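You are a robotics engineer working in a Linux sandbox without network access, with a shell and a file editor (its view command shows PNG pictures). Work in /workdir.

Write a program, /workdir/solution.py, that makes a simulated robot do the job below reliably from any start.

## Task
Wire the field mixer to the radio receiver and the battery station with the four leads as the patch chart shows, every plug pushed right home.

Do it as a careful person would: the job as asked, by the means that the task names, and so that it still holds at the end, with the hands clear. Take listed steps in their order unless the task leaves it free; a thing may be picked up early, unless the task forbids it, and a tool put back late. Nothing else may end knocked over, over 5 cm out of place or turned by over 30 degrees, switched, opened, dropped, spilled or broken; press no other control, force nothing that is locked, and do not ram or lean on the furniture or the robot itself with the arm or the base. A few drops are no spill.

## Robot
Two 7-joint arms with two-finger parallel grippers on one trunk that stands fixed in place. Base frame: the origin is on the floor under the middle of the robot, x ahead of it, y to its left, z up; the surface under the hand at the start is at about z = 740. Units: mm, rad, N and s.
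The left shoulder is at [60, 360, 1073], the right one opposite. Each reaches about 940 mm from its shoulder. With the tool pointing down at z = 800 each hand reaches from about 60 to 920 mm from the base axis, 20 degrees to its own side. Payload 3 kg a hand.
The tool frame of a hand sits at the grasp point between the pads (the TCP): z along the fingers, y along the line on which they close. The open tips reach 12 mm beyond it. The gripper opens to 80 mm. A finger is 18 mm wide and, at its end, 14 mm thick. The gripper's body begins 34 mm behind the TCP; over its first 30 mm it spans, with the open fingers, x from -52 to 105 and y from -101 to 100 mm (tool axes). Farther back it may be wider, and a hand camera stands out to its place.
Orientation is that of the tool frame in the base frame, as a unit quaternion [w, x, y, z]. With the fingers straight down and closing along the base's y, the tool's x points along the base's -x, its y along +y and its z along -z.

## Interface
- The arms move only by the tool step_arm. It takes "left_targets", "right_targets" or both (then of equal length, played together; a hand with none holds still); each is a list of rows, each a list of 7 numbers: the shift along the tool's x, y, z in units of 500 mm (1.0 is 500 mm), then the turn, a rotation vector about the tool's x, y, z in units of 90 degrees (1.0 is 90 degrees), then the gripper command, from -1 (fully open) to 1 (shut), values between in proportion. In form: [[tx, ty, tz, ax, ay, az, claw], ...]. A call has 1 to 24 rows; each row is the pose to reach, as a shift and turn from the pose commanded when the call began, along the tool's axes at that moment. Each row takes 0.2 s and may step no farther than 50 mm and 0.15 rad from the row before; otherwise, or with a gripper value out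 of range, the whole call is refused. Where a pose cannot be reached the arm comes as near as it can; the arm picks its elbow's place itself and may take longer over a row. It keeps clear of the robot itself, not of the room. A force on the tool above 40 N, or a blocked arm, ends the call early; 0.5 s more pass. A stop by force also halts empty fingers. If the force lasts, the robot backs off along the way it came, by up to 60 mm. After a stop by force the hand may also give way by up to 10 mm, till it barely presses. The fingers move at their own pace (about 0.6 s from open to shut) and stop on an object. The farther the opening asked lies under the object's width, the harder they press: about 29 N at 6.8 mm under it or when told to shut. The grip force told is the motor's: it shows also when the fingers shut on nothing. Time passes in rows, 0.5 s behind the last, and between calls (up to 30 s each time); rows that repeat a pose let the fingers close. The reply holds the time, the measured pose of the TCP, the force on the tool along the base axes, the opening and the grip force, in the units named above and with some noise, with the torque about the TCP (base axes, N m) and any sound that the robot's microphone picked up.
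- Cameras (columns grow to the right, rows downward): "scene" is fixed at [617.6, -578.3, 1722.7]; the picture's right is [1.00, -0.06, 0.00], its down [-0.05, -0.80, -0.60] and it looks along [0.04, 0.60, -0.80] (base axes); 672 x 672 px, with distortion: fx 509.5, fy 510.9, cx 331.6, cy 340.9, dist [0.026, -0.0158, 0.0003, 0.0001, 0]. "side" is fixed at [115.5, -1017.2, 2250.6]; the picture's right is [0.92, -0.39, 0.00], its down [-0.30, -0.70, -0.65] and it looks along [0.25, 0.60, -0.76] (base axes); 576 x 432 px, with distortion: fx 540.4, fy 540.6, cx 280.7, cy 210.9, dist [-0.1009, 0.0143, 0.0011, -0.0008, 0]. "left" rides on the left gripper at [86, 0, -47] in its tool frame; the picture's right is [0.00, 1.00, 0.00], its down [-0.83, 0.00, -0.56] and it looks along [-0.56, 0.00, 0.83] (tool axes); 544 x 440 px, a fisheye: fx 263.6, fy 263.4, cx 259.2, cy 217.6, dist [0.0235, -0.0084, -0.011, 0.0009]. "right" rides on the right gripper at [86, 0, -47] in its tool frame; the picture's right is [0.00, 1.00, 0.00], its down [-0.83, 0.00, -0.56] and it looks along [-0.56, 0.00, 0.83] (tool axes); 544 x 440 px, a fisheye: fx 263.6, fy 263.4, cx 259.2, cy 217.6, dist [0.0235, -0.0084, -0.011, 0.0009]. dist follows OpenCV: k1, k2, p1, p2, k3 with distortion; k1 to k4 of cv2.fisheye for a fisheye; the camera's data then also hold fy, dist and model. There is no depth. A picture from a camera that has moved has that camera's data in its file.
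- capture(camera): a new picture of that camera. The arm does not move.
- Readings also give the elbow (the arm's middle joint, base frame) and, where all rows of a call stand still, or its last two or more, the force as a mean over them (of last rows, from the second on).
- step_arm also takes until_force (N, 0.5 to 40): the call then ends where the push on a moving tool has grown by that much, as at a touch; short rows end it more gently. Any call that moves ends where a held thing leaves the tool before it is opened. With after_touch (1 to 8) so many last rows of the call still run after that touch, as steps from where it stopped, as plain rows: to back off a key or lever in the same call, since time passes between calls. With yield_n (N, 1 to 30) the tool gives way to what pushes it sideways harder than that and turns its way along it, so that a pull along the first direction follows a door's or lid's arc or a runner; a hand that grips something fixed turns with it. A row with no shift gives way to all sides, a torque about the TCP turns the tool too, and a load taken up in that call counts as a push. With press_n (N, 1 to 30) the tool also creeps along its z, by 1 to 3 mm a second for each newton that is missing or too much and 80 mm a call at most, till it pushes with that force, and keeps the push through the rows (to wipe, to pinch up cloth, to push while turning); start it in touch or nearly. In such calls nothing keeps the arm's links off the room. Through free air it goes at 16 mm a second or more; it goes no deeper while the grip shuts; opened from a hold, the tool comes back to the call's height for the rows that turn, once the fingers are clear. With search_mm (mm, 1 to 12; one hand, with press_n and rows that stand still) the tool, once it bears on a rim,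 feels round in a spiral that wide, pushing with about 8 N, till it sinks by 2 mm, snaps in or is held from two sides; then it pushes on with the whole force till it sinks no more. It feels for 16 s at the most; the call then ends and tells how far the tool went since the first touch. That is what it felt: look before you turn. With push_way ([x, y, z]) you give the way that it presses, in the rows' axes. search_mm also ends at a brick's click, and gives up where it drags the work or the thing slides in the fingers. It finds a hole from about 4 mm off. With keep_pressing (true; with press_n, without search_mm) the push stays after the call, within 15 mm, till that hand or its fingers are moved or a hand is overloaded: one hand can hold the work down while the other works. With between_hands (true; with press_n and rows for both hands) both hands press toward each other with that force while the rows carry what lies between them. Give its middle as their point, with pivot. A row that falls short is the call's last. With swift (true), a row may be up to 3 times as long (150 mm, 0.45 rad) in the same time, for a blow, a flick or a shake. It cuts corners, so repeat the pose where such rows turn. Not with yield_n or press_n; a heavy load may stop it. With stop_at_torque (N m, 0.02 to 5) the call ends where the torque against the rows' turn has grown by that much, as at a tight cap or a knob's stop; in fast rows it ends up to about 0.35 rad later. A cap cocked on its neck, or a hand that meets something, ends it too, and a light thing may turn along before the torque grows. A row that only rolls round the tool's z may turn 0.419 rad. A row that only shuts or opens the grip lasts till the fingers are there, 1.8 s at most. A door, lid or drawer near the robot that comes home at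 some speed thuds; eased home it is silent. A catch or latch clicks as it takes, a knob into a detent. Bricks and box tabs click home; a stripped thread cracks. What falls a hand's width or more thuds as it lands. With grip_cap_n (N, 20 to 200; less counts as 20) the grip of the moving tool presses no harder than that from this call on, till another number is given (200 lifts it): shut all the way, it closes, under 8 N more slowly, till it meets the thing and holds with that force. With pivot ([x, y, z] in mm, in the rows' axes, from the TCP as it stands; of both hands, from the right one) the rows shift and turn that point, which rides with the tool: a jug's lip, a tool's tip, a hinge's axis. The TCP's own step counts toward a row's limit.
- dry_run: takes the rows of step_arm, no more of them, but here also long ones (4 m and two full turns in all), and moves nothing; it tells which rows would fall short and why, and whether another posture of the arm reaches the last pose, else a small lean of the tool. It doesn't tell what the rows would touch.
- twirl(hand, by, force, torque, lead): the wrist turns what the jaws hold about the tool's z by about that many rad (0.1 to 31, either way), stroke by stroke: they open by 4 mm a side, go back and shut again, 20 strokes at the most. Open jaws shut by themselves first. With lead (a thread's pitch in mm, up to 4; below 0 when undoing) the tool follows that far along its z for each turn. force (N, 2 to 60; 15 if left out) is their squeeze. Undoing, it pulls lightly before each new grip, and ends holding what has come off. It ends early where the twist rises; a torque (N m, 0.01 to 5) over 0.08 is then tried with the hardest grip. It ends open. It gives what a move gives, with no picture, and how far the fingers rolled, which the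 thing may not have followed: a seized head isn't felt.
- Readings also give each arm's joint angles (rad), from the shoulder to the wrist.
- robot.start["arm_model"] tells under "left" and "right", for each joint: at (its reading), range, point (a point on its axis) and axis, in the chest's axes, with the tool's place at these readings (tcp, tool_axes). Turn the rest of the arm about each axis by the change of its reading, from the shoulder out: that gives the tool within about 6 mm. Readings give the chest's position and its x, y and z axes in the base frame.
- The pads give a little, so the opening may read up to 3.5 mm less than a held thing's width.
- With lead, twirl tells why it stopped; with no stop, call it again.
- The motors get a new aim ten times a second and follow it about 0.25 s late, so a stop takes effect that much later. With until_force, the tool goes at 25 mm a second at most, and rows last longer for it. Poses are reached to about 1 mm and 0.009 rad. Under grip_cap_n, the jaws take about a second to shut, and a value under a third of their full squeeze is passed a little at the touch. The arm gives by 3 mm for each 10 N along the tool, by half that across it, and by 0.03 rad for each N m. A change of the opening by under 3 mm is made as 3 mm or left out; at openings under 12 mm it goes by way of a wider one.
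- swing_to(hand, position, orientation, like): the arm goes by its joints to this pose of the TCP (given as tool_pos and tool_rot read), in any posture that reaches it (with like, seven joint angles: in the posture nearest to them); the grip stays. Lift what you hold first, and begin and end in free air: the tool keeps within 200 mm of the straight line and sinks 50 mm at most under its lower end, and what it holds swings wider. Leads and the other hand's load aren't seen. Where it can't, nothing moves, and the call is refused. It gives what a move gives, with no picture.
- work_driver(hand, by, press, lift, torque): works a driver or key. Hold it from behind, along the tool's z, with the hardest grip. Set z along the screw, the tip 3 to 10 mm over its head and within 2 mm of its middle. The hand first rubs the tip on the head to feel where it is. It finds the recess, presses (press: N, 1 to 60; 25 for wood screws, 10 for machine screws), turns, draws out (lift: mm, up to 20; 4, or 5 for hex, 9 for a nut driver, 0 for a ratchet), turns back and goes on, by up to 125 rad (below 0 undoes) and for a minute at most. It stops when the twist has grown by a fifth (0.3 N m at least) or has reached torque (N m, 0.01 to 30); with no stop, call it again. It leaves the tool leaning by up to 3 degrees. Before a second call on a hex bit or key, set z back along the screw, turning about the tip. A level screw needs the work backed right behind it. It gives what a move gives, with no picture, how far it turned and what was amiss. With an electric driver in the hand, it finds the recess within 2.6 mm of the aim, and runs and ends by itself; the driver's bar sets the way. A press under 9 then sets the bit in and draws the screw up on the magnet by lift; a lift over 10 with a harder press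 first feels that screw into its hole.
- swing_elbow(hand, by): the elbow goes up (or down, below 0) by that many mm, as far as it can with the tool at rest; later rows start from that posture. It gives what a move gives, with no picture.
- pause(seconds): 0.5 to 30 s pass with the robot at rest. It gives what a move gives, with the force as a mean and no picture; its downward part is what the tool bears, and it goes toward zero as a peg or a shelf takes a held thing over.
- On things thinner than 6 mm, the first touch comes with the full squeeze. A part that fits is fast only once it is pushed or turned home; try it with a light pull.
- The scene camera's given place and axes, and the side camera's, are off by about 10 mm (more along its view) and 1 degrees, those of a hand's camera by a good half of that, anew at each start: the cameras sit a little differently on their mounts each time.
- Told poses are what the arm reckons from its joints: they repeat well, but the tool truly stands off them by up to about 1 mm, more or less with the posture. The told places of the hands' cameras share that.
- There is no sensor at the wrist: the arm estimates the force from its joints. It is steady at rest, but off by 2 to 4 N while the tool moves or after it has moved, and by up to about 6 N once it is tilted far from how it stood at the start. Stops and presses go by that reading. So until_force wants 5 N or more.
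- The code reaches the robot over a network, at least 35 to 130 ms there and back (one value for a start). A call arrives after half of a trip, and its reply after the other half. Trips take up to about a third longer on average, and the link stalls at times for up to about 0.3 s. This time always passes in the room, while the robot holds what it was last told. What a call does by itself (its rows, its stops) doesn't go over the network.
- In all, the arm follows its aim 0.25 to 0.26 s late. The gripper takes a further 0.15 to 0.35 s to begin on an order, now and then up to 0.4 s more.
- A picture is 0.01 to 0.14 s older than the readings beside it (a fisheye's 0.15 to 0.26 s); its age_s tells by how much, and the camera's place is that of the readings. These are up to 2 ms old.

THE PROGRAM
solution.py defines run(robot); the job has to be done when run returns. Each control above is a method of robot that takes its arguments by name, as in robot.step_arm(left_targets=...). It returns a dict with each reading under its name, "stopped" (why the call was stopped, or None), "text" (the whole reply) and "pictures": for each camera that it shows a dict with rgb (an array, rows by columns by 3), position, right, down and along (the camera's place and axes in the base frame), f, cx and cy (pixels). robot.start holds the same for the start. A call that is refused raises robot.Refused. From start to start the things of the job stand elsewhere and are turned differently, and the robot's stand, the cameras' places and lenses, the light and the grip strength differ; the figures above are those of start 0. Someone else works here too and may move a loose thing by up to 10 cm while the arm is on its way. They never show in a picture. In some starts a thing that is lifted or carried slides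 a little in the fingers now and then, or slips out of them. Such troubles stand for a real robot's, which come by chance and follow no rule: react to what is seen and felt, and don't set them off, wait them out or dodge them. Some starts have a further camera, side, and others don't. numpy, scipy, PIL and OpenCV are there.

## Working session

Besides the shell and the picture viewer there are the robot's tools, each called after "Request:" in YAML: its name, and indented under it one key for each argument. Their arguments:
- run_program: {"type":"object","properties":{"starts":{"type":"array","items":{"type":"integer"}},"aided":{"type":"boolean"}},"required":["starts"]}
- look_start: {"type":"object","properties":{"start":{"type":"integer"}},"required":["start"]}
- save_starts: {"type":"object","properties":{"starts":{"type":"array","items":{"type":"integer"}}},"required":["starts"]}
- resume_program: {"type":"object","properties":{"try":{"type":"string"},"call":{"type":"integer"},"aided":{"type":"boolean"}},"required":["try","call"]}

Start 0 reads:
t: 0.0
left_tool_pos: [519.6, 464.7, 1044.3]
left_tool_rot: [0.0, 0.0, 1.0, 0.0]
left_ft_force: [0.0, 0.0, 0.0]
left_torque: [0.0, 0.0, 0.0]
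left_opening: 80.1
left_gripper_force: 0.0
left_joint angles: [-0.25, -0.195, 0.026, 2.363, 0.007, 0.974, -0.229]
left_elbow: [79.0, 362.9, 1399.1]
right_tool_pos: [483.2, -40.0, 1018.3]
right_tool_rot: [0.0, 0.0, 1.0, 0.0]
right_ft_force: [0.0, 0.0, 0.0]
right_torque: [0.0, 0.0, 0.0]
right_opening: 80.1
right_gripper_force: 0.1
right_joint angles: [0.565, 0.009, 0.082, 2.201, -0.002, 0.932, 0.648]
right_elbow: [128.1, -309.0, 1387.9]
chest position: [-0.0, -0.0, 1073.0]
chest axes: [[1.0, 0.0, 0.0], [0.0, 1.0, 0.0], [0.0, 0.0, 1.0]]
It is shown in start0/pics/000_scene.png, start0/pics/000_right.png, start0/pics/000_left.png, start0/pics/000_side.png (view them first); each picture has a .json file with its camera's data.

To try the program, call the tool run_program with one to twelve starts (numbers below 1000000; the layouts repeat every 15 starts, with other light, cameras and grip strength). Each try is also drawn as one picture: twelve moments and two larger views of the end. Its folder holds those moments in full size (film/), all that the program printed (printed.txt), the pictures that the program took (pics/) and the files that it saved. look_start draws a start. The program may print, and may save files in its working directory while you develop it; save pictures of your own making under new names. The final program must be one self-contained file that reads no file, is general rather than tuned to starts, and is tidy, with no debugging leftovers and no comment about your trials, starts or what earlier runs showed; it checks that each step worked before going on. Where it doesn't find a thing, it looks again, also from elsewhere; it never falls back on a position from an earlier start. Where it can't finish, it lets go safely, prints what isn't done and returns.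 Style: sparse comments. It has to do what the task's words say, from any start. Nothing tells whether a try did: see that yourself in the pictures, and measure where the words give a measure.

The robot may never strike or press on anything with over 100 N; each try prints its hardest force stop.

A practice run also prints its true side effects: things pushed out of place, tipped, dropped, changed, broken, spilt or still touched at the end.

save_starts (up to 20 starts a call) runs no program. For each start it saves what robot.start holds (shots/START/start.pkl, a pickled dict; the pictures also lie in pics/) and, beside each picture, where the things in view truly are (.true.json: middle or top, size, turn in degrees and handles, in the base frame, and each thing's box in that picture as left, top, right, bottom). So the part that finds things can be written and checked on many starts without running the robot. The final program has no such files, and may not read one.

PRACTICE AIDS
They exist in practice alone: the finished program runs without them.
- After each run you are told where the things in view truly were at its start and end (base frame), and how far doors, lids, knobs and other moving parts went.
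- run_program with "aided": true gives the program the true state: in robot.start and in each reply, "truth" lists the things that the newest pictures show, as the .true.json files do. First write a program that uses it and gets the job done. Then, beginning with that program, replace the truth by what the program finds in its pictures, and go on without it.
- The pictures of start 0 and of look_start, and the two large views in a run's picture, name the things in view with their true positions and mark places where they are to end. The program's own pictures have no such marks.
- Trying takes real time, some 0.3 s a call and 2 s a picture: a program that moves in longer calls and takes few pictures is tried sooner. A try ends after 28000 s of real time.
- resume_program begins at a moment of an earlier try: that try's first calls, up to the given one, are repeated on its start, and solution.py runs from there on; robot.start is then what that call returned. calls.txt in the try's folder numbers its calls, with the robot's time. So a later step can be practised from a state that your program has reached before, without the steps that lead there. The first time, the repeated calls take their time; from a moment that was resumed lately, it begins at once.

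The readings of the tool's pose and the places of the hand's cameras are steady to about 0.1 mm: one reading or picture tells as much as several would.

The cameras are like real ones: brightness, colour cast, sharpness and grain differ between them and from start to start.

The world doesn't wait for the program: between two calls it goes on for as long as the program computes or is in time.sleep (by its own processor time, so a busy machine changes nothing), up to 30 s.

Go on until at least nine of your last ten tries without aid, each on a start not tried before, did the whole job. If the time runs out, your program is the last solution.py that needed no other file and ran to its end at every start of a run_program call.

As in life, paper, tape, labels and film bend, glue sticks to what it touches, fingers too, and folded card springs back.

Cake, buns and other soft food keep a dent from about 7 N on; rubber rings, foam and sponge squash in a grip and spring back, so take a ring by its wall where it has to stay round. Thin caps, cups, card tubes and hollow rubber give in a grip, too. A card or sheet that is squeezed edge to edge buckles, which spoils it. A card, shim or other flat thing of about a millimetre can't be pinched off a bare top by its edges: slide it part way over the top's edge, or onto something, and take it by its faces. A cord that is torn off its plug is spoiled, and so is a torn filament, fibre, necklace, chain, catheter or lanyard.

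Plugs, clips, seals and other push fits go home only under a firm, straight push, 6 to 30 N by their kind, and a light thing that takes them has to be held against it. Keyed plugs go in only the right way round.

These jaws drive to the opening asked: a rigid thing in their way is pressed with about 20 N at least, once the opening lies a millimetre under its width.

```bash
cd /workdir; ls -laR . | head -50; cat start0/pics/*.json; nproc; free -g; python3 -c "import cv2, numpy, scipy, PIL; print(cv2.__version__, numpy.__version__, scipy.__version__, PIL.__version__)"; python3 --version; pip list 2>/dev/null
```

```text
.:
total 16
drwxr-xr-x  4 agent agent 4096 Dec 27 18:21 .
drwxr-xr-x 22 root  root  4096 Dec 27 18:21 ..
drwxr-xr-x  2 agent agent 4096 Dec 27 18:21 pics
drwxr-xr-x  3 agent agent 4096 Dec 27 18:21 start0

./pics:
total 8
drwxr-xr-x 2 agent agent 4096 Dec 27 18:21 .
drwxr-xr-x 4 agent agent 4096 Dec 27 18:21 ..

./start0:
total 12
drwxr-xr-x 3 agent agent 4096 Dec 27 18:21 .
drwxr-xr-x 4 agent agent 4096 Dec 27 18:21 ..
drwxr-xr-x 2 agent agent 4096 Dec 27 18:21 pics

./start0/pics:
total 1700
drwxr-xr-x 2 agent agent   4096 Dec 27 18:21 .
drwxr-xr-x 3 agent agent   4096 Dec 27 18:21 ..
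-rw-r--r-- 1 agent agent    268 Jan  1  1970 000_left.json
-rw-r--r-- 1 agent agent 274383 Jan  1  1970 000_left.png
-rw-r--r-- 1 agent agent    268 Jan  1  1970 000_right.json
-rw-r--r-- 1 agent agent 324291 Jan  1  1970 000_right.png
-rw-r--r-- 1 agent agent    273 Jan  1  1970 000_scene.json
-rw-r--r-- 1 agent agent 702797 Jan  1  1970 000_scene.png
-rw-r--r-- 1 agent agent    277 Jan  1  1970 000_side.json
-rw-r--r-- 1 agent agent 407572 Jan  1  1970 000_side.png
{"position": [432.7, 464.5, 1091.2], "right": [0.001, 1.0, 0.0008], "down": [0.8265, -0.0012, 0.5628], "along": [0.5628, 0.0002, -0.8265], "f": 263.6, "cx": 259.2, "cy": 217.6, "fy": 263.4, "dist": [0.0235, -0.0084, -0.011, 0.0009], "model": "fisheye", "age_s": 0.156}{"position": [397.6, -39.5, 1065.8], "right": [0.0007, 1.0, 0.001], "down": [0.8264, -0.0012, 0.5631], "along": [0.5631, 0.0004, -0.8264], "f": 263.6, "cx": 259.2, "cy": 217.6, "fy": 263.4, "dist": [0.0235, -0.0084, -0.011, 0.0009], "model": "fisheye", "age_s": 0.179}{"position": [617.6, -578.3, 1722.7], "right": [0.998, -0.0627, 0.0], "down": [-0.0502, -0.7995, -0.5986], "along": [0.0375, 0.5974, -0.8011], "f": 509.5, "cx": 331.6, "cy": 340.9, "fy": 510.9, "dist": [0.026, -0.0158, 0.0003, 0.0001, 0], "model": "radial", "age_s": 0.076}{"position": [115.5, -1017.2, 2250.6], "right": [0.9211, -0.3893, 0.0], "down": [-0.2957, -0.6995, -0.6506], "along": [0.2533, 0.5992, -0.7595], "f": 540.4, "cx": 280.7, "cy": 210.9, "fy": 540.6, "dist": [-0.1009, 0.0143, 0.0011, -0.0008, 0], "model": "radial", "age_s": 0.057}2
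               total        used        free      shared  buff/cache   available
Mem:               3           0           3           0           0           3
Swap:              0           0           0
4.12.0 2.3.5 1.16.1 12.3.0
Python 3.13.15
```

View /workdir/start0/pics/000_scene.png

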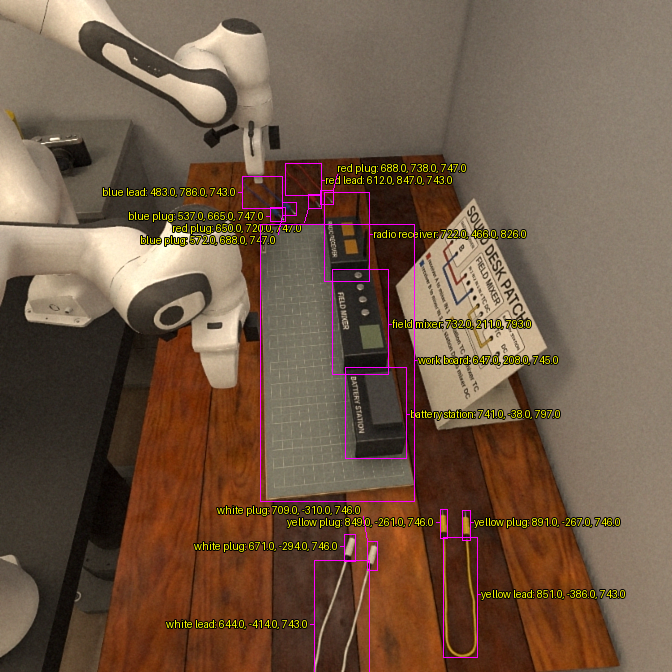

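View /workdir/start0/pics/000_right.png

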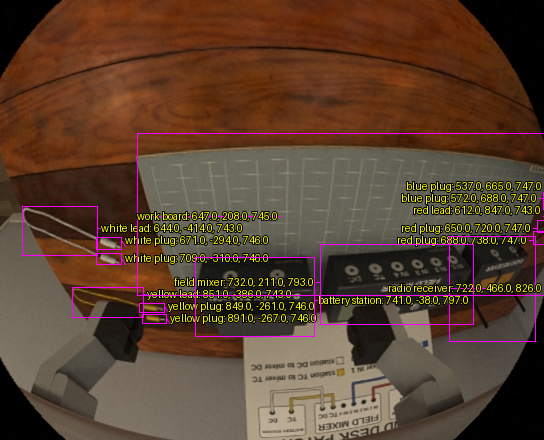

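View /workdir/start0/pics/000_left.png

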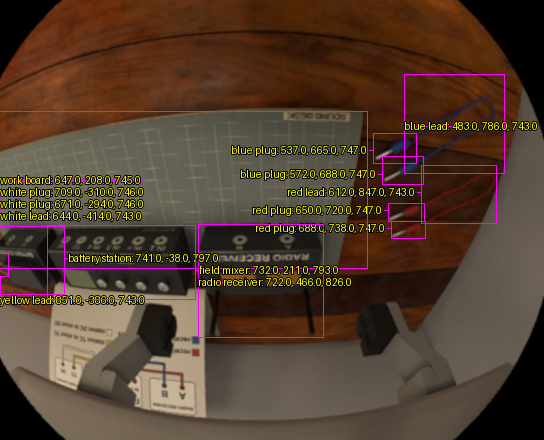

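View /workdir/start0/pics/000_side.png

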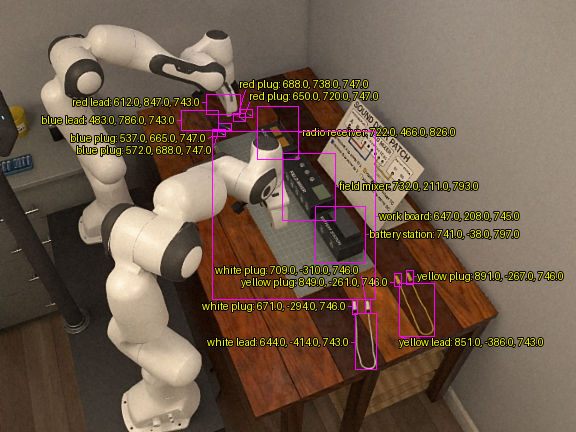

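Request:
save_starts:
  starts: [0,1,2,3,4,5,6,7,8,9,10,11,12,13,14]

```text
shots/0: start.pkl, pics/000_scene.true.json, pics/000_right.true.json, pics/000_left.true.json, pics/000_side.true.json
shots/1: start.pkl, pics/000_scene.true.json, pics/000_right.true.json, pics/000_left.true.json, pics/000_side.true.json
shots/2: start.pkl, pics/000_scene.true.json, pics/000_right.true.json, pics/000_left.true.json, pics/000_side.true.json
shots/3: start.pkl, pics/000_scene.true.json, pics/000_right.true.json, pics/000_left.true.json, pics/000_side.true.json
shots/4: start.pkl, pics/000_scene.true.json, pics/000_right.true.json, pics/000_left.true.json, pics/000_side.true.json
shots/5: start.pkl, pics/000_scene.true.json, pics/000_right.true.json, pics/000_left.true.json, pics/000_side.true.json
shots/6: start.pkl, pics/000_scene.true.json, pics/000_right.true.json, pics/000_left.true.json, pics/000_side.true.json
shots/7: start.pkl, pics/000_scene.true.json, pics/000_right.true.json, pics/000_left.true.json, pics/000_side.true.json
shots/8: start.pkl, pics/000_scene.true.json, pics/000_right.true.json, pics/000_left.true.json, pics/000_side.true.json
shots/9: start.pkl, pics/000_scene.true.json, pics/000_right.true.json, pics/000_left.true.json, pics/000_side.true.json
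shots/10: start.pkl, pics/000_scene.true.json, pics/000_right.true.json, pics/000_left.true.json, pics/000_side.true.json
shots/11: start.pkl, pics/000_scene.true.json, pics/000_right.true.json, pics/000_left.true.json, pics/000_side.true.json
shots/12: start.pkl, pics/000_scene.true.json, pics/000_right.true.json, pics/000_left.true.json, pics/000_side.true.json
shots/13: start.pkl, pics/000_scene.true.json, pics/000_right.true.json, pics/000_left.true.json, pics/000_side.true.json
shots/14: start.pkl, pics/000_scene.true.json, pics/000_right.true.json, pics/000_left.true.json, pics/000_side.true.json
```

```bash
cd /workdir; ls -R shots/0; cat shots/0/pics/000_scene.true.json; echo; python3 -c "
import pickle,numpy as np
d=pickle.load(open('shots/0/start.pkl','rb'))
for k,v in d.items():
    if k=='pictures':
        for c,p in v.items():
            print(c,{a:(b.shape if a=='rgb' else b) for a,b in p.items()})
    else: print(k,repr(v))
"
```

```text
shots/0:
pics
start.pkl

shots/0/pics:
000_left.json
000_left.png
000_left.true.json
000_right.json
000_right.png
000_right.true.json
000_scene.json
000_scene.png
000_scene.true.json
000_side.json
000_side.png
000_side.true.json
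{"time_s": 0.0, "things": [{"name": "red lead", "centre": [612.0, 847.0, 743.0], "corners": [[563.0, 915.0, 742.0], [636.0, 750.0, 747.0], [673.0, 768.0, 747.0], [593.0, 925.0, 742.0]], "top_z": 747.0, "box": [285, 163, 321, 195]}, {"name": "red plug", "centre": [650.0, 720.0, 747.0], "size": [14.0, 14.0, 70.0], "yaw": 24.0, "tilt": 90, "foot_top_z": [740.0, 754.0], "box": [308, 194, 321, 208]}, {"name": "red plug", "centre": [688.0, 738.0, 747.0], "size": [14.0, 14.0, 70.0], "yaw": 24.0, "tilt": 90, "foot_top_z": [740.0, 754.0], "box": [320, 190, 333, 204]}, {"name": "blue lead", "centre": [483.0, 786.0, 743.0], "corners": [[425.0, 842.0, 742.0], [519.0, 692.0, 747.0], [554.0, 715.0, 747.0], [455.0, 864.0, 742.0]], "top_z": 747.0, "box": [242, 176, 282, 208]}, {"name": "blue plug", "centre": [537.0, 665.0, 747.0], "size": [14.0, 14.0, 70.0], "yaw": 32.0, "tilt": 90, "foot_top_z": [740.0, 754.0], "box": [270, 207, 285, 221]}, {"name": "blue plug", "centre": [572.0, 688.0, 747.0], "size": [14.0, 14.0, 70.0], "yaw": 32.0, "tilt": 90, "foot_top_z": [740.0, 754.0], "box": [282, 202, 296, 215]}, {"name": "yellow lead", "centre": [851.0, -386.0, 743.0], "corners": [[821.0, -462.0, 742.0], [857.0, -466.0, 742.0], [887.0, -292.0, 746.0], [845.0, -286.0, 746.0]], "top_z": 746.0, "box": [443, 537, 477, 657]}, {"name": "yellow plug", "centre": [849.0, -261.0, 746.0], "size": [12.0, 12.0, 54.0], "yaw": 173.0, "tilt": 90, "foot_top_z": [740.0, 752.0], "box": [440, 509, 447, 538]}, {"name": "yellow plug", "centre": [891.0, -267.0, 746.0], "size": [12.0, 12.0, 54.0], "yaw": 173.0, "tilt": 90, "foot_top_z": [740.0, 752.0], "box": [462, 510, 470, 540]}, {"name": "white lead", "centre": [644.0, -414.0, 743.0], "corners": [[599.0, -483.0, 742.0], [627.0, -499.0, 742.0], [701.0, -331.0, 746.0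], [662.0, -315.0, 746.0]], "top_z": 746.0, "box": [314, 560, 369, 685]}, {"name": "white plug", "centre": [671.0, -294.0, 746.0], "size": [12.0, 12.0, 50.0], "yaw": 158.0, "tilt": 90, "foot_top_z": [740.0, 752.0], "box": [344, 534, 355, 561]}, {"name": "white plug", "centre": [709.0, -310.0, 746.0], "size": [12.0, 12.0, 50.0], "yaw": 158.0, "tilt": 90, "foot_top_z": [740.0, 752.0], "box": [367, 541, 377, 570]}, {"name": "radio receiver", "centre": [722.0, 466.0, 826.0], "size": [180.0, 98.0, 151.0], "yaw": -88.0, "tilt": 0, "foot_top_z": [751.0, 902.0], "box": [324, 192, 369, 281]}, {"name": "battery station", "centre": [741.0, -38.0, 797.0], "size": [170.0, 98.0, 92.0], "yaw": -88.0, "tilt": 0, "foot_top_z": [751.0, 843.0], "box": [345, 367, 406, 458]}, {"name": "work board", "centre": [647.0, 208.0, 745.0], "size": [800.0, 290.0, 11.0], "yaw": -88.0, "tilt": 0, "foot_top_z": [740.0, 751.0], "box": [260, 224, 414, 501]}, {"name": "field mixer", "centre": [732.0, 211.0, 793.0], "size": [260.0, 98.0, 84.0], "yaw": -88.0, "tilt": 0, "foot_top_z": [751.0, 835.0], "box": [332, 269, 388, 374]}]}
stopped None
text 't: 0.0\nleft_tool_pos: [519.6, 464.7, 1044.3]\nleft_tool_rot: [0.0, 0.0, 1.0, 0.0]\nleft_ft_force: [0.0, 0.0, 0.0]\nleft_torque: [0.0, 0.0, 0.0]\nleft_opening: 80.1\nleft_gripper_force: 0.0\nleft_joint angles: [-0.25, -0.195, 0.026, 2.363, 0.007, 0.974, -0.229]\nleft_elbow: [79.0, 362.9, 1399.1]\nright_tool_pos: [483.2, -40.0, 1018.3]\nright_tool_rot: [0.0, 0.0, 1.0, 0.0]\nright_ft_force: [0.0, 0.0, 0.0]\nright_torque: [0.0, 0.0, 0.0]\nright_opening: 80.1\nright_gripper_force: 0.1\nright_joint angles: [0.565, 0.009, 0.082, 2.201, -0.002, 0.932, 0.648]\nright_elbow: [128.1, -309.0, 1387.9]\nchest position: [-0.0, -0.0, 1073.0]\nchest axes: [[1.0, 0.0, 0.0], [0.0, 1.0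, 0.0], [0.0, 0.0, 1.0]]'
t 0.0
left_tool_pos [519.6, 464.7, 1044.3]
left_tool_rot [0.0, 0.0, 1.0, 0.0]
left_ft_force [0.0, 0.0, 0.0]
left_torque [0.0, 0.0, 0.0]
left_opening 80.1
left_gripper_force 0.0
left_joint angles [-0.25, -0.195, 0.026, 2.363, 0.007, 0.974, -0.229]
left_elbow [79.0, 362.9, 1399.1]
right_tool_pos [483.2, -40.0, 1018.3]
right_tool_rot [0.0, 0.0, 1.0, 0.0]
right_ft_force [0.0, 0.0, 0.0]
right_torque [0.0, 0.0, 0.0]
right_opening 80.1
right_gripper_force 0.1
right_joint angles [0.565, 0.009, 0.082, 2.201, -0.002, 0.932, 0.648]
right_elbow [128.1, -309.0, 1387.9]
chest position [-0.0, -0.0, 1073.0]
chest axes [[1.0, 0.0, 0.0], [0.0, 1.0, 0.0], [0.0, 0.0, 1.0]]
scene {'position': array([ 617.6, -578.3, 1722.7]), 'right': array([ 0.998 , -0.0627,  0.    ]), 'down': array([-0.0502, -0.7995, -0.5986]), 'along': array([ 0.0375,  0.5974, -0.8011]), 'f': 509.5, 'cx': 331.6, 'cy': 340.9, 'fy': 510.9, 'dist': array([ 0.026 , -0.0158,  0.0003,  0.0001,  0.    ]), 'model': 'radial', 'age_s': 0.076, 'rgb': (672, 672, 3)}
right {'position': array([ 397.6,  -39.5, 1065.8]), 'right': array([7.e-04, 1.e+00, 1.e-03]), 'down': array([ 0.8264, -0.0012,  0.5631]), 'along': array([ 5.631e-01,  4.000e-04, -8.264e-01]), 'f': 263.6, 'cx': 259.2, 'cy': 217.6, 'fy': 263.4, 'dist': array([ 0.0235, -0.0084, -0.011 ,  0.0009]), 'model': 'fisheye', 'age_s': 0.179, 'rgb': (440, 544, 3)}
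left {'position': array([ 432.7,  464.5, 1091.2]), 'right': array([1.e-03, 1.e+00, 8.e-04]), 'down': array([ 0.8265, -0.0012,  0.5628]), 'along': array([ 5.628e-01,  2.000e-04, -8.265e-01]), 'f': 263.6, 'cx': 259.2, 'cy': 217.6, 'fy': 263.4, 'dist': array([ 0.0235, -0.0084, -0.011 ,  0.0009]), 'model': 'fisheye', 'age_s': 0.156, 'rgb': (440, 544, 3)}
side {'position': array([  115.5, -1017.2,  2250.6]), 'right': array([ 0.9211, -0.3893,  0.    ]), 'down': array([-0.2957, -0.6995, -0.6506]), 'along': array([ 0.2533,  0.5992, -0.7595]), 'f': 540.4, 'cx': 280.7, 'cy': 210.9, 'fy': 540.6, 'dist': array([-0.1009,  0.0143,  0.0011, -0.0008,  0.    ]), 'model': 'radial', 'age_s': 0.057, 'rgb': (432, 576, 3)}
arm_model {'left': {'at': [-0.25028, -0.19565, 0.02566, 2.36405, 0.00628, 0.97337, -0.22829], 'range': [[-2.86234, 2.86234], [-1.72788, 1.72788], [-2.86234, 2.86234], [0.10472, 3.03687], [-2.86234, 2.86234], [-0.57596, 3.12414], [-3.64774, 2.07694]], 'point': [[60.0, 360.0, 0.0], [60.0, 360.0, 0.0], [0.5, 344.8, 310.0], [79.4, 362.8, 326.0], [433.9, 444.7, 178.2], [433.9, 444.7, 178.2], [519.6, 464.6, 71.2]], 'axis': [[0.0, 0.0, -1.0], [-0.2476, 0.9689, 0.0], [0.1884, 0.0482, -0.9809], [-0.2232, 0.9748, 0.005], [-0.8053, -0.1872, 0.5626], [-0.2266, 0.974, -0.0002], [0.0, 0.0002, 1.0]], 'slides': [False, False, False, False, False, False, False], 'tcp': [519.6, 464.6, -28.8], 'tool_axes': [[-1.0, -0.0002, 0.0], [-0.0002, 1.0, -0.0002], [0.0, -0.0002, -1.0]]}, 'right': {'at': [0.56549, 0.00942, 0.08221, 2.20051, -0.00105, 0.93166, 0.64787], 'range': [[-2.86234, 2.86234], [-1.72788, 1.72788], [-2.86234, 2.86234], [0.10472, 3.03687], [-2.86234, 2.86234], [-0.57596, 3.12414], [-3.64774, 2.07694]], 'point': [[60.0, -360.0, 0.0], [60.0, -360.0, 0.0], [62.5, -358.4, 316.0], [128.3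, -308.6, 315.2], [413.3, -92.9, 152.3], [413.3, -92.9, 152.3], [483.4, -39.7, 45.3]], 'axis': [[0.0, 0.0, 1.0], [-0.5359, 0.8443, 0.0], [0.008, 0.0051, 1.0], [-0.6034, 0.7975, 0.0008], [0.6397, 0.4846, -0.5966], [-0.6039, 0.7971, -0.0001], [0.0, -0.0001, -1.0]], 'slides': [False, False, False, False, False, False, False], 'tcp': [483.4, -39.8, -54.7], 'tool_axes': [[-1.0, -0.0005, 0.0], [-0.0005, 1.0, -0.0001], [0.0, -0.0001, -1.0]]}}
```

```bash
cd /workdir; mkdir -p dev; cat > dev/mont.py <<'E'
import pickle,numpy as np,cv2,sys,json
for cam in ['scene','left','right']:
    ims=[]
    for s in range(15):
        d=pickle.load(open(f'shots/{s}/start.pkl','rb'))
        im=d['pictures'][cam]['rgb'][:,:,::-1].copy()
        im=cv2.resize(im,(500,500) if cam=='scene' else (544,440))
        cv2.putText(im,str(s),(10,30),0,1,(0,255,0),2)
        ims.append(im)
    ims.append(ims[0]*0)
    for k in range(2):
        a=ims[k*8:k*8+8]
        cv2.imwrite(f'dev/m_{cam}{k}.png',np.vstack([np.hstack(a[:4]),np.hstack(a[4:])]))
for s in range(15):
    d=pickle.load(open(f'shots/{s}/start.pkl','rb'))
    print('=====',s,d['left_tool_pos'],d['right_tool_pos'],d['chest position'],list(d['pictures']), d['arm_model']['left']['point'][0])
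    for c,p in d['pictures'].items(): print('   ',c,p['rgb'].shape,p['position'],p['f'],p['model'],p['dist'])
    T={}
    for c in d['pictures']:
        for t in json.load(open(f'shots/{s}/pics/000_{c}.true.json'))['things']:
            T[(t['name'],tuple(t['centre']))]=t
    for k in sorted(T):
        t=T[k]
        if 'lead' in t['name']: continue
        print(t['name'],t['centre'],t.get('size'),t.get('yaw'))
E
python3 dev/mont.py
```

```text
===== 0 [519.6, 464.7, 1044.3] [483.2, -40.0, 1018.3] [-0.0, -0.0, 1073.0] ['scene', 'right', 'left', 'side'] [60.0, 360.0, 0.0]
    scene (672, 672, 3) [ 617.6 -578.3 1722.7] 509.5 radial [ 0.026  -0.0158  0.0003  0.0001  0.    ]
    right (440, 544, 3) [ 397.6  -39.5 1065.8] 263.6 fisheye [ 0.0235 -0.0084 -0.011   0.0009]
    left (440, 544, 3) [ 432.7  464.5 1091.2] 263.6 fisheye [ 0.0235 -0.0084 -0.011   0.0009]
    side (432, 576, 3) [  115.5 -1017.2  2250.6] 540.4 radial [-0.1009  0.0143  0.0011 -0.0008  0.    ]
battery station [741.0, -38.0, 797.0] [170.0, 98.0, 92.0] -88.0
blue plug [537.0, 665.0, 747.0] [14.0, 14.0, 70.0] 32.0
blue plug [572.0, 688.0, 747.0] [14.0, 14.0, 70.0] 32.0
field mixer [732.0, 211.0, 793.0] [260.0, 98.0, 84.0] -88.0
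radio receiver [722.0, 466.0, 826.0] [180.0, 98.0, 151.0] -88.0
red plug [650.0, 720.0, 747.0] [14.0, 14.0, 70.0] 24.0
red plug [688.0, 738.0, 747.0] [14.0, 14.0, 70.0] 24.0
white plug [671.0, -294.0, 746.0] [12.0, 12.0, 50.0] 158.0
white plug [709.0, -310.0, 746.0] [12.0, 12.0, 50.0] 158.0
work board [647.0, 208.0, 745.0] [800.0, 290.0, 11.0] -88.0
yellow plug [849.0, -261.0, 746.0] [12.0, 12.0, 54.0] 173.0
yellow plug [891.0, -267.0, 746.0] [12.0, 12.0, 54.0] 173.0
===== 1 [452.3, 449.3, 1081.6] [407.5, -45.2, 1102.6] [0.0, -0.0, 1072.9] ['scene', 'right', 'left', 'side'] [60.0, 360.0, 0.0]
    scene (672, 672, 3) [ 422.9 -827.3 1934.1] 762.8 radial [ 0.026  -0.0158  0.0003  0.0001  0.    ]
    right (440, 544, 3) [ 321.6  -45.4 1150.3] 263.6 fisheye [ 0.0235 -0.0084 -0.011   0.0009]
    left (440, 544, 3) [ 367.3  448.3 1128.8] 263.6 fisheye [ 0.0235 -0.0084 -0.011   0.0009]
    side (432, 576, 3) [ 380.5  362.1 2007.2] 377.0 radial [-0.1009  0.0143  0.0011 -0.0008  0.    ]
blue plug [581.0, 667.0, 747.0] [14.0, 14.0, 70.0] 4.0
blue plug [628.0, 695.0, 747.0] [14.0, 14.0, 70.0] 7.0
red plug [667.0, 717.0, 747.0] [14.0, 14.0, 70.0] 4.0
red plug [708.0, 722.0, 747.0] [14.0, 14.0, 70.0] 8.0
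white plug [724.0, -308.0, 746.0] [12.0, 12.0, 50.0] -157.0
white plug [763.0, -292.0, 746.0] [12.0, 12.0, 50.0] -157.0
yellow plug [896.0, -257.0, 746.0] [12.0, 12.0, 54.0] 165.0
yellow plug [936.0, -268.0, 746.0] [12.0, 12.0, 54.0] 165.0
===== 2 [385.8, 458.5, 1050.6] [409.1, -36.4, 1110.7] [0.0, 0.1, 1073.1] ['scene', 'right', 'left', 'side'] [60.0, 360.0, 0.0]
    scene (672, 672, 3) [ 334.9 -364.  1810. ] 550.1 radial [ 0.026  -0.0158  0.0003  0.0001  0.    ]
    right (440, 544, 3) [ 323.2  -36.9 1158.1] 263.6 fisheye [ 0.0235 -0.0084 -0.011   0.0009]
    left (440, 544, 3) [ 300.8  459.3 1097.8] 263.6 fisheye [ 0.0235 -0.0084 -0.011   0.0009]
    side (432, 576, 3) [ -26.9  922.2 2084.7] 468.6 radial [-0.1009  0.0143  0.0011 -0.0008  0.    ]
blue plug [525.0, 743.0, 747.0] [14.0, 14.0, 70.0] 5.0
blue plug [566.0, 748.0, 747.0] [14.0, 14.0, 70.0] 5.0
red plug [700.0, 721.0, 747.0] [14.0, 14.0, 70.0] 36.0
red plug [733.0, 747.0, 747.0] [14.0, 14.0, 70.0] 37.0
white plug [689.0, -212.0, 746.0] [12.0, 12.0, 50.0] -173.0
white plug [730.0, -207.0, 746.0] [12.0, 12.0, 50.0] -173.0
yellow plug [851.0, -198.0, 746.0] [12.0, 12.0, 54.0] 175.0
yellow plug [893.0, -202.0, 746.0] [12.0, 12.0, 54.0] 175.0
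===== 3 [407.0, 424.6, 1074.0] [409.4, -33.1, 1053.6] [-0.1, -0.1, 1073.0] ['scene', 'right', 'left', 'side'] [60.0, 360.0, 0.0]
    scene (672, 672, 3) [ 362.8 -353.3 1788.6] 531.1 radial [ 0.026  -0.0158  0.0003  0.0001  0.    ]
    right (440, 544, 3) [ 323.  -33. 1101.] 263.6 fisheye [ 0.0235 -0.0084 -0.011   0.0009]
    left (440, 544, 3) [ 322.1  423.7 1121.2] 263.6 fisheye [ 0.0235 -0.0084 -0.011   0.0009]
    side (432, 576, 3) [ 313.3  920.4 1788.6] 319.6 radial [-0.1009  0.0143  0.0011 -0.0008  0.    ]
battery station [754.0, 33.0, 797.0] [170.0, 98.0, 92.0] -91.0
blue plug [428.0, 710.0, 747.0] [14.0, 14.0, 70.0] -20.0
blue plug [468.0, 697.0, 747.0] [14.0, 14.0, 70.0] -20.0
red plug [624.0, 783.0, 747.0] [14.0, 14.0, 70.0] 2.0
red plug [666.0, 786.0, 747.0] [14.0, 14.0, 70.0] 2.0
white plug [690.0, -211.0, 746.0] [12.0, 12.0, 50.0] -147.0
white plug [728.0, -189.0, 746.0] [12.0, 12.0, 50.0] -55.0
work board [673.0, 284.0, 745.0] [800.0, 290.0, 11.0] -91.0
yellow plug [836.0, -161.0, 746.0] [12.0, 12.0, 54.0] 146.0
yellow plug [870.0, -185.0, 746.0] [12.0, 12.0, 54.0] 147.0
===== 4 [499.2, 456.9, 1103.3] [638.4, -5.3, 1096.5] [-0.1, 0.2, 1073.0] ['scene', 'right', 'left', 'side'] [60.0, 360.0, 0.0]
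    scene (672, 672, 3) [ 875.2 -439.9 1800.2] 516.4 radial [ 0.026  -0.0158  0.0003  0.0001  0.    ]
    right (440, 544, 3) [ 552.7   -5.1 1144.1] 263.6 fisheye [ 0.0235 -0.0084 -0.011   0.0009]
    left (440, 544, 3) [ 413.2  457.5 1150.3] 263.6 fisheye [ 0.0235 -0.0084 -0.011   0.0009]
    side (432, 576, 3) [  52.2  166.2 2302.4] 468.5 radial [-0.1009  0.0143  0.0011 -0.0008  0.    ]
battery station [771.0, -46.0, 797.0] [170.0, 98.0, 92.0] -89.0
blue plug [436.0, 571.0, 747.0] [14.0, 14.0, 70.0] 2.0
blue plug [478.0, 574.0, 747.0] [14.0, 14.0, 70.0] 2.0
field mixer [767.0, 204.0, 793.0] [260.0, 98.0, 84.0] -89.0
radio receiver [762.0, 459.0, 826.0] [180.0, 98.0, 151.0] -89.0
red plug [689.0, 697.0, 747.0] [14.0, 14.0, 70.0] 2.0
red plug [731.0, 700.0, 747.0] [14.0, 14.0, 70.0] 2.0
white plug [642.0, -287.0, 746.0] [12.0, 12.0, 50.0] -177.0
white plug [684.0, -286.0, 746.0] [12.0, 12.0, 50.0] -177.0
work board [682.0, 203.0, 745.0] [800.0, 290.0, 11.0] -89.0
yellow plug [751.0, -291.0, 746.0] [12.0, 12.0, 54.0] -179.0
yellow plug [793.0, -291.0, 746.0] [12.0, 12.0, 54.0] -179.0
===== 5 [475.1, 445.7, 1062.4] [514.2, -15.3, 1064.1] [-0.0, -0.1, 1073.1] ['scene', 'right', 'left', 'side'] [60.0, 360.0, 0.0]
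    scene (672, 672, 3) [ 220.  -614.1 1471.5] 588.2 radial [ 0.026  -0.0158  0.0003  0.0001  0.    ]
    right (440, 544, 3) [ 428.5  -15.4 1111.6] 263.6 fisheye [ 0.0235 -0.0084 -0.011   0.0009]
    left (440, 544, 3) [ 389.4  445.8 1108.1] 263.6 fisheye [ 0.0235 -0.0084 -0.011   0.0009]
    side (432, 576, 3) [ 845.1  868.4 1827.6] 378.0 radial [-0.1009  0.0143  0.0011 -0.0008  0.    ]
battery station [726.0, 13.0, 797.0] [170.0, 98.0, 92.0] -93.0
blue plug [411.0, 695.0, 747.0] [14.0, 14.0, 70.0] 31.0
blue plug [447.0, 717.0, 747.0] [14.0, 14.0, 70.0] 31.0
field mixer [741.0, 263.0, 793.0] [260.0, 98.0, 84.0] -93.0
radio receiver [755.0, 517.0, 826.0] [180.0, 98.0, 151.0] -93.0
red plug [623.0, 733.0, 747.0] [14.0, 14.0, 70.0] 6.0
red plug [665.0, 738.0, 747.0] [14.0, 14.0, 70.0] 6.0
white plug [730.0, -197.0, 746.0] [12.0, 12.0, 50.0] 2.0
white plug [772.0, -206.0, 746.0] [12.0, 12.0, 50.0] -1.0
work board [656.0, 268.0, 745.0] [800.0, 290.0, 11.0] -93.0
yellow plug [820.0, -188.0, 746.0] [12.0, 12.0, 54.0] 163.0
yellow plug [862.0, -193.0, 746.0] [12.0, 12.0, 54.0] 162.0
===== 6 [421.6, 358.2, 1096.8] [407.8, -49.5, 1064.5] [-0.1, -0.0, 1072.9] ['scene', 'right', 'left', 'side'] [60.0, 360.0, 0.0]
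    scene (672, 672, 3) [ 621.5 -562.1 1730.6] 505.3 radial [ 0.026  -0.0158  0.0003  0.0001  0.    ]
    right (440, 544, 3) [ 321.9  -49.4 1112. ] 263.6 fisheye [ 0.0235 -0.0084 -0.011   0.0009]
    left (440, 544, 3) [ 337.1  357.4 1143.7] 263.6 fisheye [ 0.0235 -0.0084 -0.011   0.0009]
    side (432, 576, 3) [ 284.2   85.  2000.3] 359.2 radial [-0.1009  0.0143  0.0011 -0.0008  0.    ]
battery station [730.0, -24.0, 797.0] [170.0, 98.0, 92.0] -89.0
blue plug [602.0, 738.0, 747.0] [14.0, 14.0, 70.0] 0.0
blue plug [644.0, 740.0, 747.0] [14.0, 14.0, 70.0] 2.0
red plug [692.0, 737.0, 747.0] [14.0, 14.0, 70.0] 11.0
red plug [733.0, 736.0, 747.0] [14.0, 14.0, 70.0] 17.0
white plug [658.0, -294.0, 746.0] [12.0, 12.0, 50.0] 172.0
white plug [699.0, -301.0, 746.0] [12.0, 12.0, 50.0] 172.0
work board [642.0, 225.0, 745.0] [800.0, 290.0, 11.0] -89.0
yellow plug [864.0, -276.0, 746.0] [12.0, 12.0, 54.0] 153.0
yellow plug [901.0, -296.0, 746.0] [12.0, 12.0, 54.0] 153.0
===== 7 [465.7, 439.8, 1088.6] [692.3, -46.6, 1037.5] [-0.0, 0.1, 1072.9] ['scene', 'right', 'left', 'side'] [60.0, 360.0, 0.0]
    scene (672, 672, 3) [ 840.6 -716.5 2021. ] 665.8 radial [ 0.026  -0.0158  0.0003  0.0001  0.    ]
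    right (440, 544, 3) [ 612.2  -46.5 1076.8] 263.6 fisheye [ 0.0235 -0.0084 -0.011   0.0009]
    left (440, 544, 3) [ 379.9  438.5 1135.3] 263.6 fisheye [ 0.0235 -0.0084 -0.011   0.0009]
    side (432, 576, 3) [ 276.5  115.5 2023.8] 365.4 radial [-0.1009  0.0143  0.0011 -0.0008  0.    ]
battery station [768.0, -5.0, 797.0] [170.0, 98.0, 92.0] -89.0
blue plug [488.0, 749.0, 747.0] [14.0, 14.0, 70.0] 8.0
blue plug [530.0, 756.0, 747.0] [14.0, 14.0, 70.0] 8.0
field mixer [763.0, 245.0, 793.0] [260.0, 98.0, 84.0] -89.0
radio receiver [758.0, 500.0, 826.0] [180.0, 98.0, 151.0] -89.0
red plug [693.0, 773.0, 747.0] [14.0, 14.0, 70.0] 31.0
red plug [729.0, 795.0, 747.0] [14.0, 14.0, 70.0] 31.0
white plug [672.0, -225.0, 746.0] [12.0, 12.0, 50.0] -167.0
white plug [713.0, -216.0, 746.0] [12.0, 12.0, 50.0] -167.0
work board [678.0, 243.0, 745.0] [800.0, 290.0, 11.0] -89.0
yellow plug [816.0, -225.0, 746.0] [12.0, 12.0, 54.0] -166.0
yellow plug [857.0, -216.0, 746.0] [12.0, 12.0, 54.0] -166.0
===== 8 [405.5, 357.9, 1043.5] [409.1, -34.9, 1062.1] [0.0, -0.2, 1072.9] ['scene', 'right', 'left', 'side'] [60.0, 360.0, 0.0]
    scene (672, 672, 3) [ 495.8 -850.7 1932. ] 721.3 radial [ 0.026  -0.0158  0.0003  0.0001  0.    ]
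    right (440, 544, 3) [ 323.1  -34.9 1109.6] 263.6 fisheye [ 0.0235 -0.0084 -0.011   0.0009]
    left (440, 544, 3) [ 320.7  357.9 1090.3] 263.6 fisheye [ 0.0235 -0.0084 -0.011   0.0009]
    side (432, 576, 3) [ -47.5 -971.1 2204.2] 540.4 radial [-0.1009  0.0143  0.0011 -0.0008  0.    ]
blue plug [492.0, 685.0, 747.0] [14.0, 14.0, 70.0] -15.0
blue plug [532.0, 675.0, 747.0] [14.0, 14.0, 70.0] -15.0
red plug [749.0, 680.0, 747.0] [14.0, 14.0, 70.0] 18.0
red plug [788.0, 694.0, 747.0] [14.0, 14.0, 70.0] 18.0
white plug [710.0, -278.0, 746.0] [12.0, 12.0, 50.0] 155.0
white plug [747.0, -296.0, 746.0] [12.0, 12.0, 50.0] 155.0
yellow plug [804.0, -279.0, 746.0] [12.0, 12.0, 54.0] -180.0
yellow plug [846.0, -280.0, 746.0] [12.0, 12.0, 54.0] -180.0
===== 9 [488.5, 387.2, 1121.0] [438.1, -543.1, 1050.1] [-0.1, 0.2, 1073.1] ['scene', 'right', 'left', 'side'] [60.0, 360.0, 0.0]
    scene (672, 672, 3) [ 308.4 -486.9 1875.2] 703.3 radial [ 0.026  -0.0158  0.0003  0.0001  0.    ]
    right (440, 544, 3) [ 352.4 -543.7 1097.8] 263.6 fisheye [ 0.0235 -0.0084 -0.011   0.0009]
    left (440, 544, 3) [ 403.6  387.7 1167.9] 263.6 fisheye [ 0.0235 -0.0084 -0.011   0.0009]
    side (432, 576, 3) [ 708.8  852.7 1874.1] 345.3 radial [-0.1009  0.0143  0.0011 -0.0008  0.    ]
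blue plug [498.0, 593.0, 747.0] [14.0, 14.0, 70.0] -4.0
blue plug [540.0, 591.0, 747.0] [14.0, 14.0, 70.0] -4.0
red plug [705.0, 700.0, 747.0] [14.0, 14.0, 70.0] 26.0
red plug [743.0, 720.0, 747.0] [14.0, 14.0, 70.0] 26.0
white plug [759.0, -234.0, 746.0] [12.0, 12.0, 50.0] 171.0
white plug [801.0, -241.0, 746.0] [12.0, 12.0, 50.0] 171.0
yellow plug [841.0, -280.0, 746.0] [12.0, 12.0, 54.0] 166.0
yellow plug [882.0, -291.0, 746.0] [12.0, 12.0, 54.0] 166.0
===== 10 [526.8, 430.0, 1093.3] [635.3, -27.0, 1107.3] [0.0, 0.0, 1073.0] ['scene', 'right', 'left', 'side'] [60.0, 360.0, 0.0]
    scene (672, 672, 3) [1008.4 -432.3 1694.2] 542.7 radial [ 0.026  -0.0158  0.0003  0.0001  0.    ]
    right (440, 544, 3) [ 549.7  -27.1 1155. ] 263.6 fisheye [ 0.0235 -0.0084 -0.011   0.0009]
    left (440, 544, 3) [ 440.6  430.5 1140. ] 263.6 fisheye [ 0.0235 -0.0084 -0.011   0.0009]
    side (432, 576, 3) [ 392.3 -718.8 1342.8] 458.6 radial [-0.1009  0.0143  0.0011 -0.0008  0.    ]
battery station [805.0, 21.0, 797.0] [170.0, 98.0, 92.0] -91.0
blue plug [489.0, 666.0, 747.0] [14.0, 14.0, 70.0] -33.0
blue plug [525.0, 644.0, 747.0] [14.0, 14.0, 70.0] -33.0
field mixer [808.0, 271.0, 793.0] [260.0, 98.0, 84.0] -91.0
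radio receiver [811.0, 526.0, 826.0] [180.0, 98.0, 151.0] -91.0
red plug [675.0, 749.0, 747.0] [14.0, 14.0, 70.0] 20.0
red plug [714.0, 765.0, 747.0] [14.0, 14.0, 70.0] 21.0
white plug [708.0, -188.0, 746.0] [12.0, 12.0, 50.0] -171.0
white plug [750.0, -182.0, 746.0] [12.0, 12.0, 50.0] -171.0
work board [723.0, 272.0, 745.0] [800.0, 290.0, 11.0] -91.0
yellow plug [799.0, -197.0, 746.0] [12.0, 12.0, 54.0] -152.0
yellow plug [837.0, -179.0, 746.0] [12.0, 12.0, 54.0] -152.0
===== 11 [491.1, 431.8, 1076.1] [409.0, -37.2, 1088.7] [0.1, 0.1, 1072.9] ['scene', 'right', 'left', 'side'] [60.0, 360.0, 0.0]
    scene (672, 672, 3) [ -72.4   15.9 1508. ] 286.3 radial [ 0.026  -0.0158  0.0003  0.0001  0.    ]
    right (440, 544, 3) [ 323.2  -37.3 1136.4] 263.6 fisheye [ 0.0235 -0.0084 -0.011   0.0009]
    left (440, 544, 3) [ 405.9  432.3 1123.2] 263.6 fisheye [ 0.0235 -0.0084 -0.011   0.0009]
    side (432, 576, 3) [ 752.4 -585.1 1705.6] 334.9 radial [-0.1009  0.0143  0.0011 -0.0008  0.    ]
blue plug [416.0, 628.0, 747.0] [14.0, 14.0, 70.0] 4.0
blue plug [458.0, 632.0, 747.0] [14.0, 14.0, 70.0] 4.0
field mixer [746.0, 226.0, 793.0] [260.0, 98.0, 84.0] -90.0
radio receiver [746.0, 481.0, 826.0] [180.0, 98.0, 151.0] -90.0
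red plug [701.0, 740.0, 747.0] [14.0, 14.0, 70.0] 11.0
red plug [742.0, 749.0, 747.0] [14.0, 14.0, 70.0] 11.0
white plug [652.0, -299.0, 746.0] [12.0, 12.0, 50.0] -153.0
white plug [690.0, -280.0, 746.0] [12.0, 12.0, 50.0] -153.0
work board [661.0, 226.0, 745.0] [800.0, 290.0, 11.0] -90.0
yellow plug [784.0, -270.0, 746.0] [12.0, 12.0, 54.0] -175.0
yellow plug [826.0, -268.0, 746.0] [12.0, 12.0, 54.0] -175.0
===== 12 [372.6, 382.7, 1029.8] [516.6, -19.2, 1088.2] [-0.1, -0.1, 1073.1] ['scene', 'right', 'left', 'side'] [60.0, 360.0, 0.0]
    scene (672, 672, 3) [ 661.9 -637.1 1514.3] 566.1 radial [ 0.026  -0.0158  0.0003  0.0001  0.    ]
    right (440, 544, 3) [ 430.8  -19.1 1135.8] 263.6 fisheye [ 0.0235 -0.0084 -0.011   0.0009]
    left (440, 544, 3) [ 286.1  381.9 1076.9] 263.6 fisheye [ 0.0235 -0.0084 -0.011   0.0009]
    side (432, 576, 3) [ 327.2  585.4 1962.2] 340.6 radial [-0.1009  0.0143  0.0011 -0.0008  0.    ]
battery station [726.0, 39.0, 797.0] [170.0, 98.0, 92.0] -91.0
blue plug [506.0, 756.0, 747.0] [14.0, 14.0, 70.0] 2.0
blue plug [548.0, 758.0, 747.0] [14.0, 14.0, 70.0] 2.0
field mixer [731.0, 289.0, 793.0] [260.0, 98.0, 84.0] -91.0
red plug [712.0, 781.0, 747.0] [14.0, 14.0, 70.0] 18.0
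red plug [751.0, 795.0, 747.0] [14.0, 14.0, 70.0] 19.0
white plug [665.0, -178.0, 746.0] [12.0, 12.0, 50.0] -173.0
white plug [702.0, -174.0, 746.0] [12.0, 12.0, 50.0] -134.0
work board [646.0, 291.0, 745.0] [800.0, 290.0, 11.0] -91.0
yellow plug [763.0, -177.0, 746.0] [12.0, 12.0, 54.0] 150.0
yellow plug [804.0, -233.0, 746.0] [12.0, 12.0, 54.0] 172.0
===== 13 [452.6, 400.1, 1053.5] [599.5, -36.1, 1116.6] [0.0, 0.1, 1073.0] ['scene', 'right', 'left', 'side'] [60.0, 360.0, 0.0]
    scene (672, 672, 3) [ 698.7 -659.7 2058.6] 652.7 radial [ 0.026  -0.0158  0.0003  0.0001  0.    ]
    right (440, 544, 3) [ 514.5  -36.4 1162.6] 263.6 fisheye [ 0.0235 -0.0084 -0.011   0.0009]
    left (440, 544, 3) [ 367.6  398.9 1100.6] 263.6 fisheye [ 0.0235 -0.0084 -0.011   0.0009]
    side (432, 576, 3) [ 224.3  892.  1789.7] 356.7 radial [-0.1009  0.0143  0.0011 -0.0008  0.    ]
battery station [770.0, 27.0, 797.0] [170.0, 98.0, 92.0] -88.0
blue plug [548.0, 778.0, 747.0] [14.0, 14.0, 70.0] 26.0
blue plug [585.0, 798.0, 747.0] [14.0, 14.0, 70.0] 27.0
field mixer [760.0, 276.0, 793.0] [260.0, 98.0, 84.0] -88.0
radio receiver [749.0, 531.0, 826.0] [180.0, 98.0, 151.0] -88.0
red plug [705.0, 761.0, 747.0] [14.0, 14.0, 70.0] 11.0
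red plug [746.0, 771.0, 747.0] [14.0, 14.0, 70.0] 11.0
white plug [686.0, -239.0, 746.0] [12.0, 12.0, 50.0] 178.0
white plug [728.0, -241.0, 746.0] [12.0, 12.0, 50.0] 178.0
work board [675.0, 273.0, 745.0] [800.0, 290.0, 11.0] -88.0
yellow plug [782.0, -207.0, 746.0] [12.0, 12.0, 54.0] 179.0
yellow plug [824.0, -209.0, 746.0] [12.0, 12.0, 54.0] 179.0
===== 14 [347.6, 396.4, 1118.5] [484.4, 22.4, 1028.5] [0.1, 0.1, 1073.0] ['scene', 'right', 'left', 'side'] [60.0, 360.0, 0.0]
    scene (672, 672, 3) [ 225.4  917.8 1770. ] 512.7 radial [ 0.026  -0.0158  0.0003  0.0001  0.    ]
    right (440, 544, 3) [ 398.5   22.  1075.7] 263.6 fisheye [ 0.0235 -0.0084 -0.011   0.0009]
    left (440, 544, 3) [ 262.9  396.8 1165.5] 263.6 fisheye [ 0.0235 -0.0084 -0.011   0.0009]
    side (432, 576, 3) [ 390.6 -460.4 1770.4] 364.8 radial [-0.1009  0.0143  0.0011 -0.0008  0.    ]
battery station [731.0, -7.0, 797.0] [170.0, 98.0, 92.0] -90.0
blue plug [421.0, 737.0, 747.0] [14.0, 14.0, 70.0] -8.0
blue plug [462.0, 733.0, 747.0] [14.0, 14.0, 70.0] -8.0
field mixer [733.0, 243.0, 793.0] [260.0, 98.0, 84.0] -90.0
red plug [699.0, 697.0, 747.0] [14.0, 14.0, 70.0] 0.0
red plug [741.0, 698.0, 747.0] [14.0, 14.0, 70.0] 0.0
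white plug [727.0, -234.0, 746.0] [12.0, 12.0, 50.0] 172.0
white plug [768.0, -240.0, 746.0] [12.0, 12.0, 50.0] 172.0
work board [648.0, 243.0, 745.0] [800.0, 290.0, 11.0] -90.0
yellow plug [813.0, -211.0, 746.0] [12.0, 12.0, 54.0] -173.0
yellow plug [855.0, -207.0, 746.0] [12.0, 12.0, 54.0] -173.0
```

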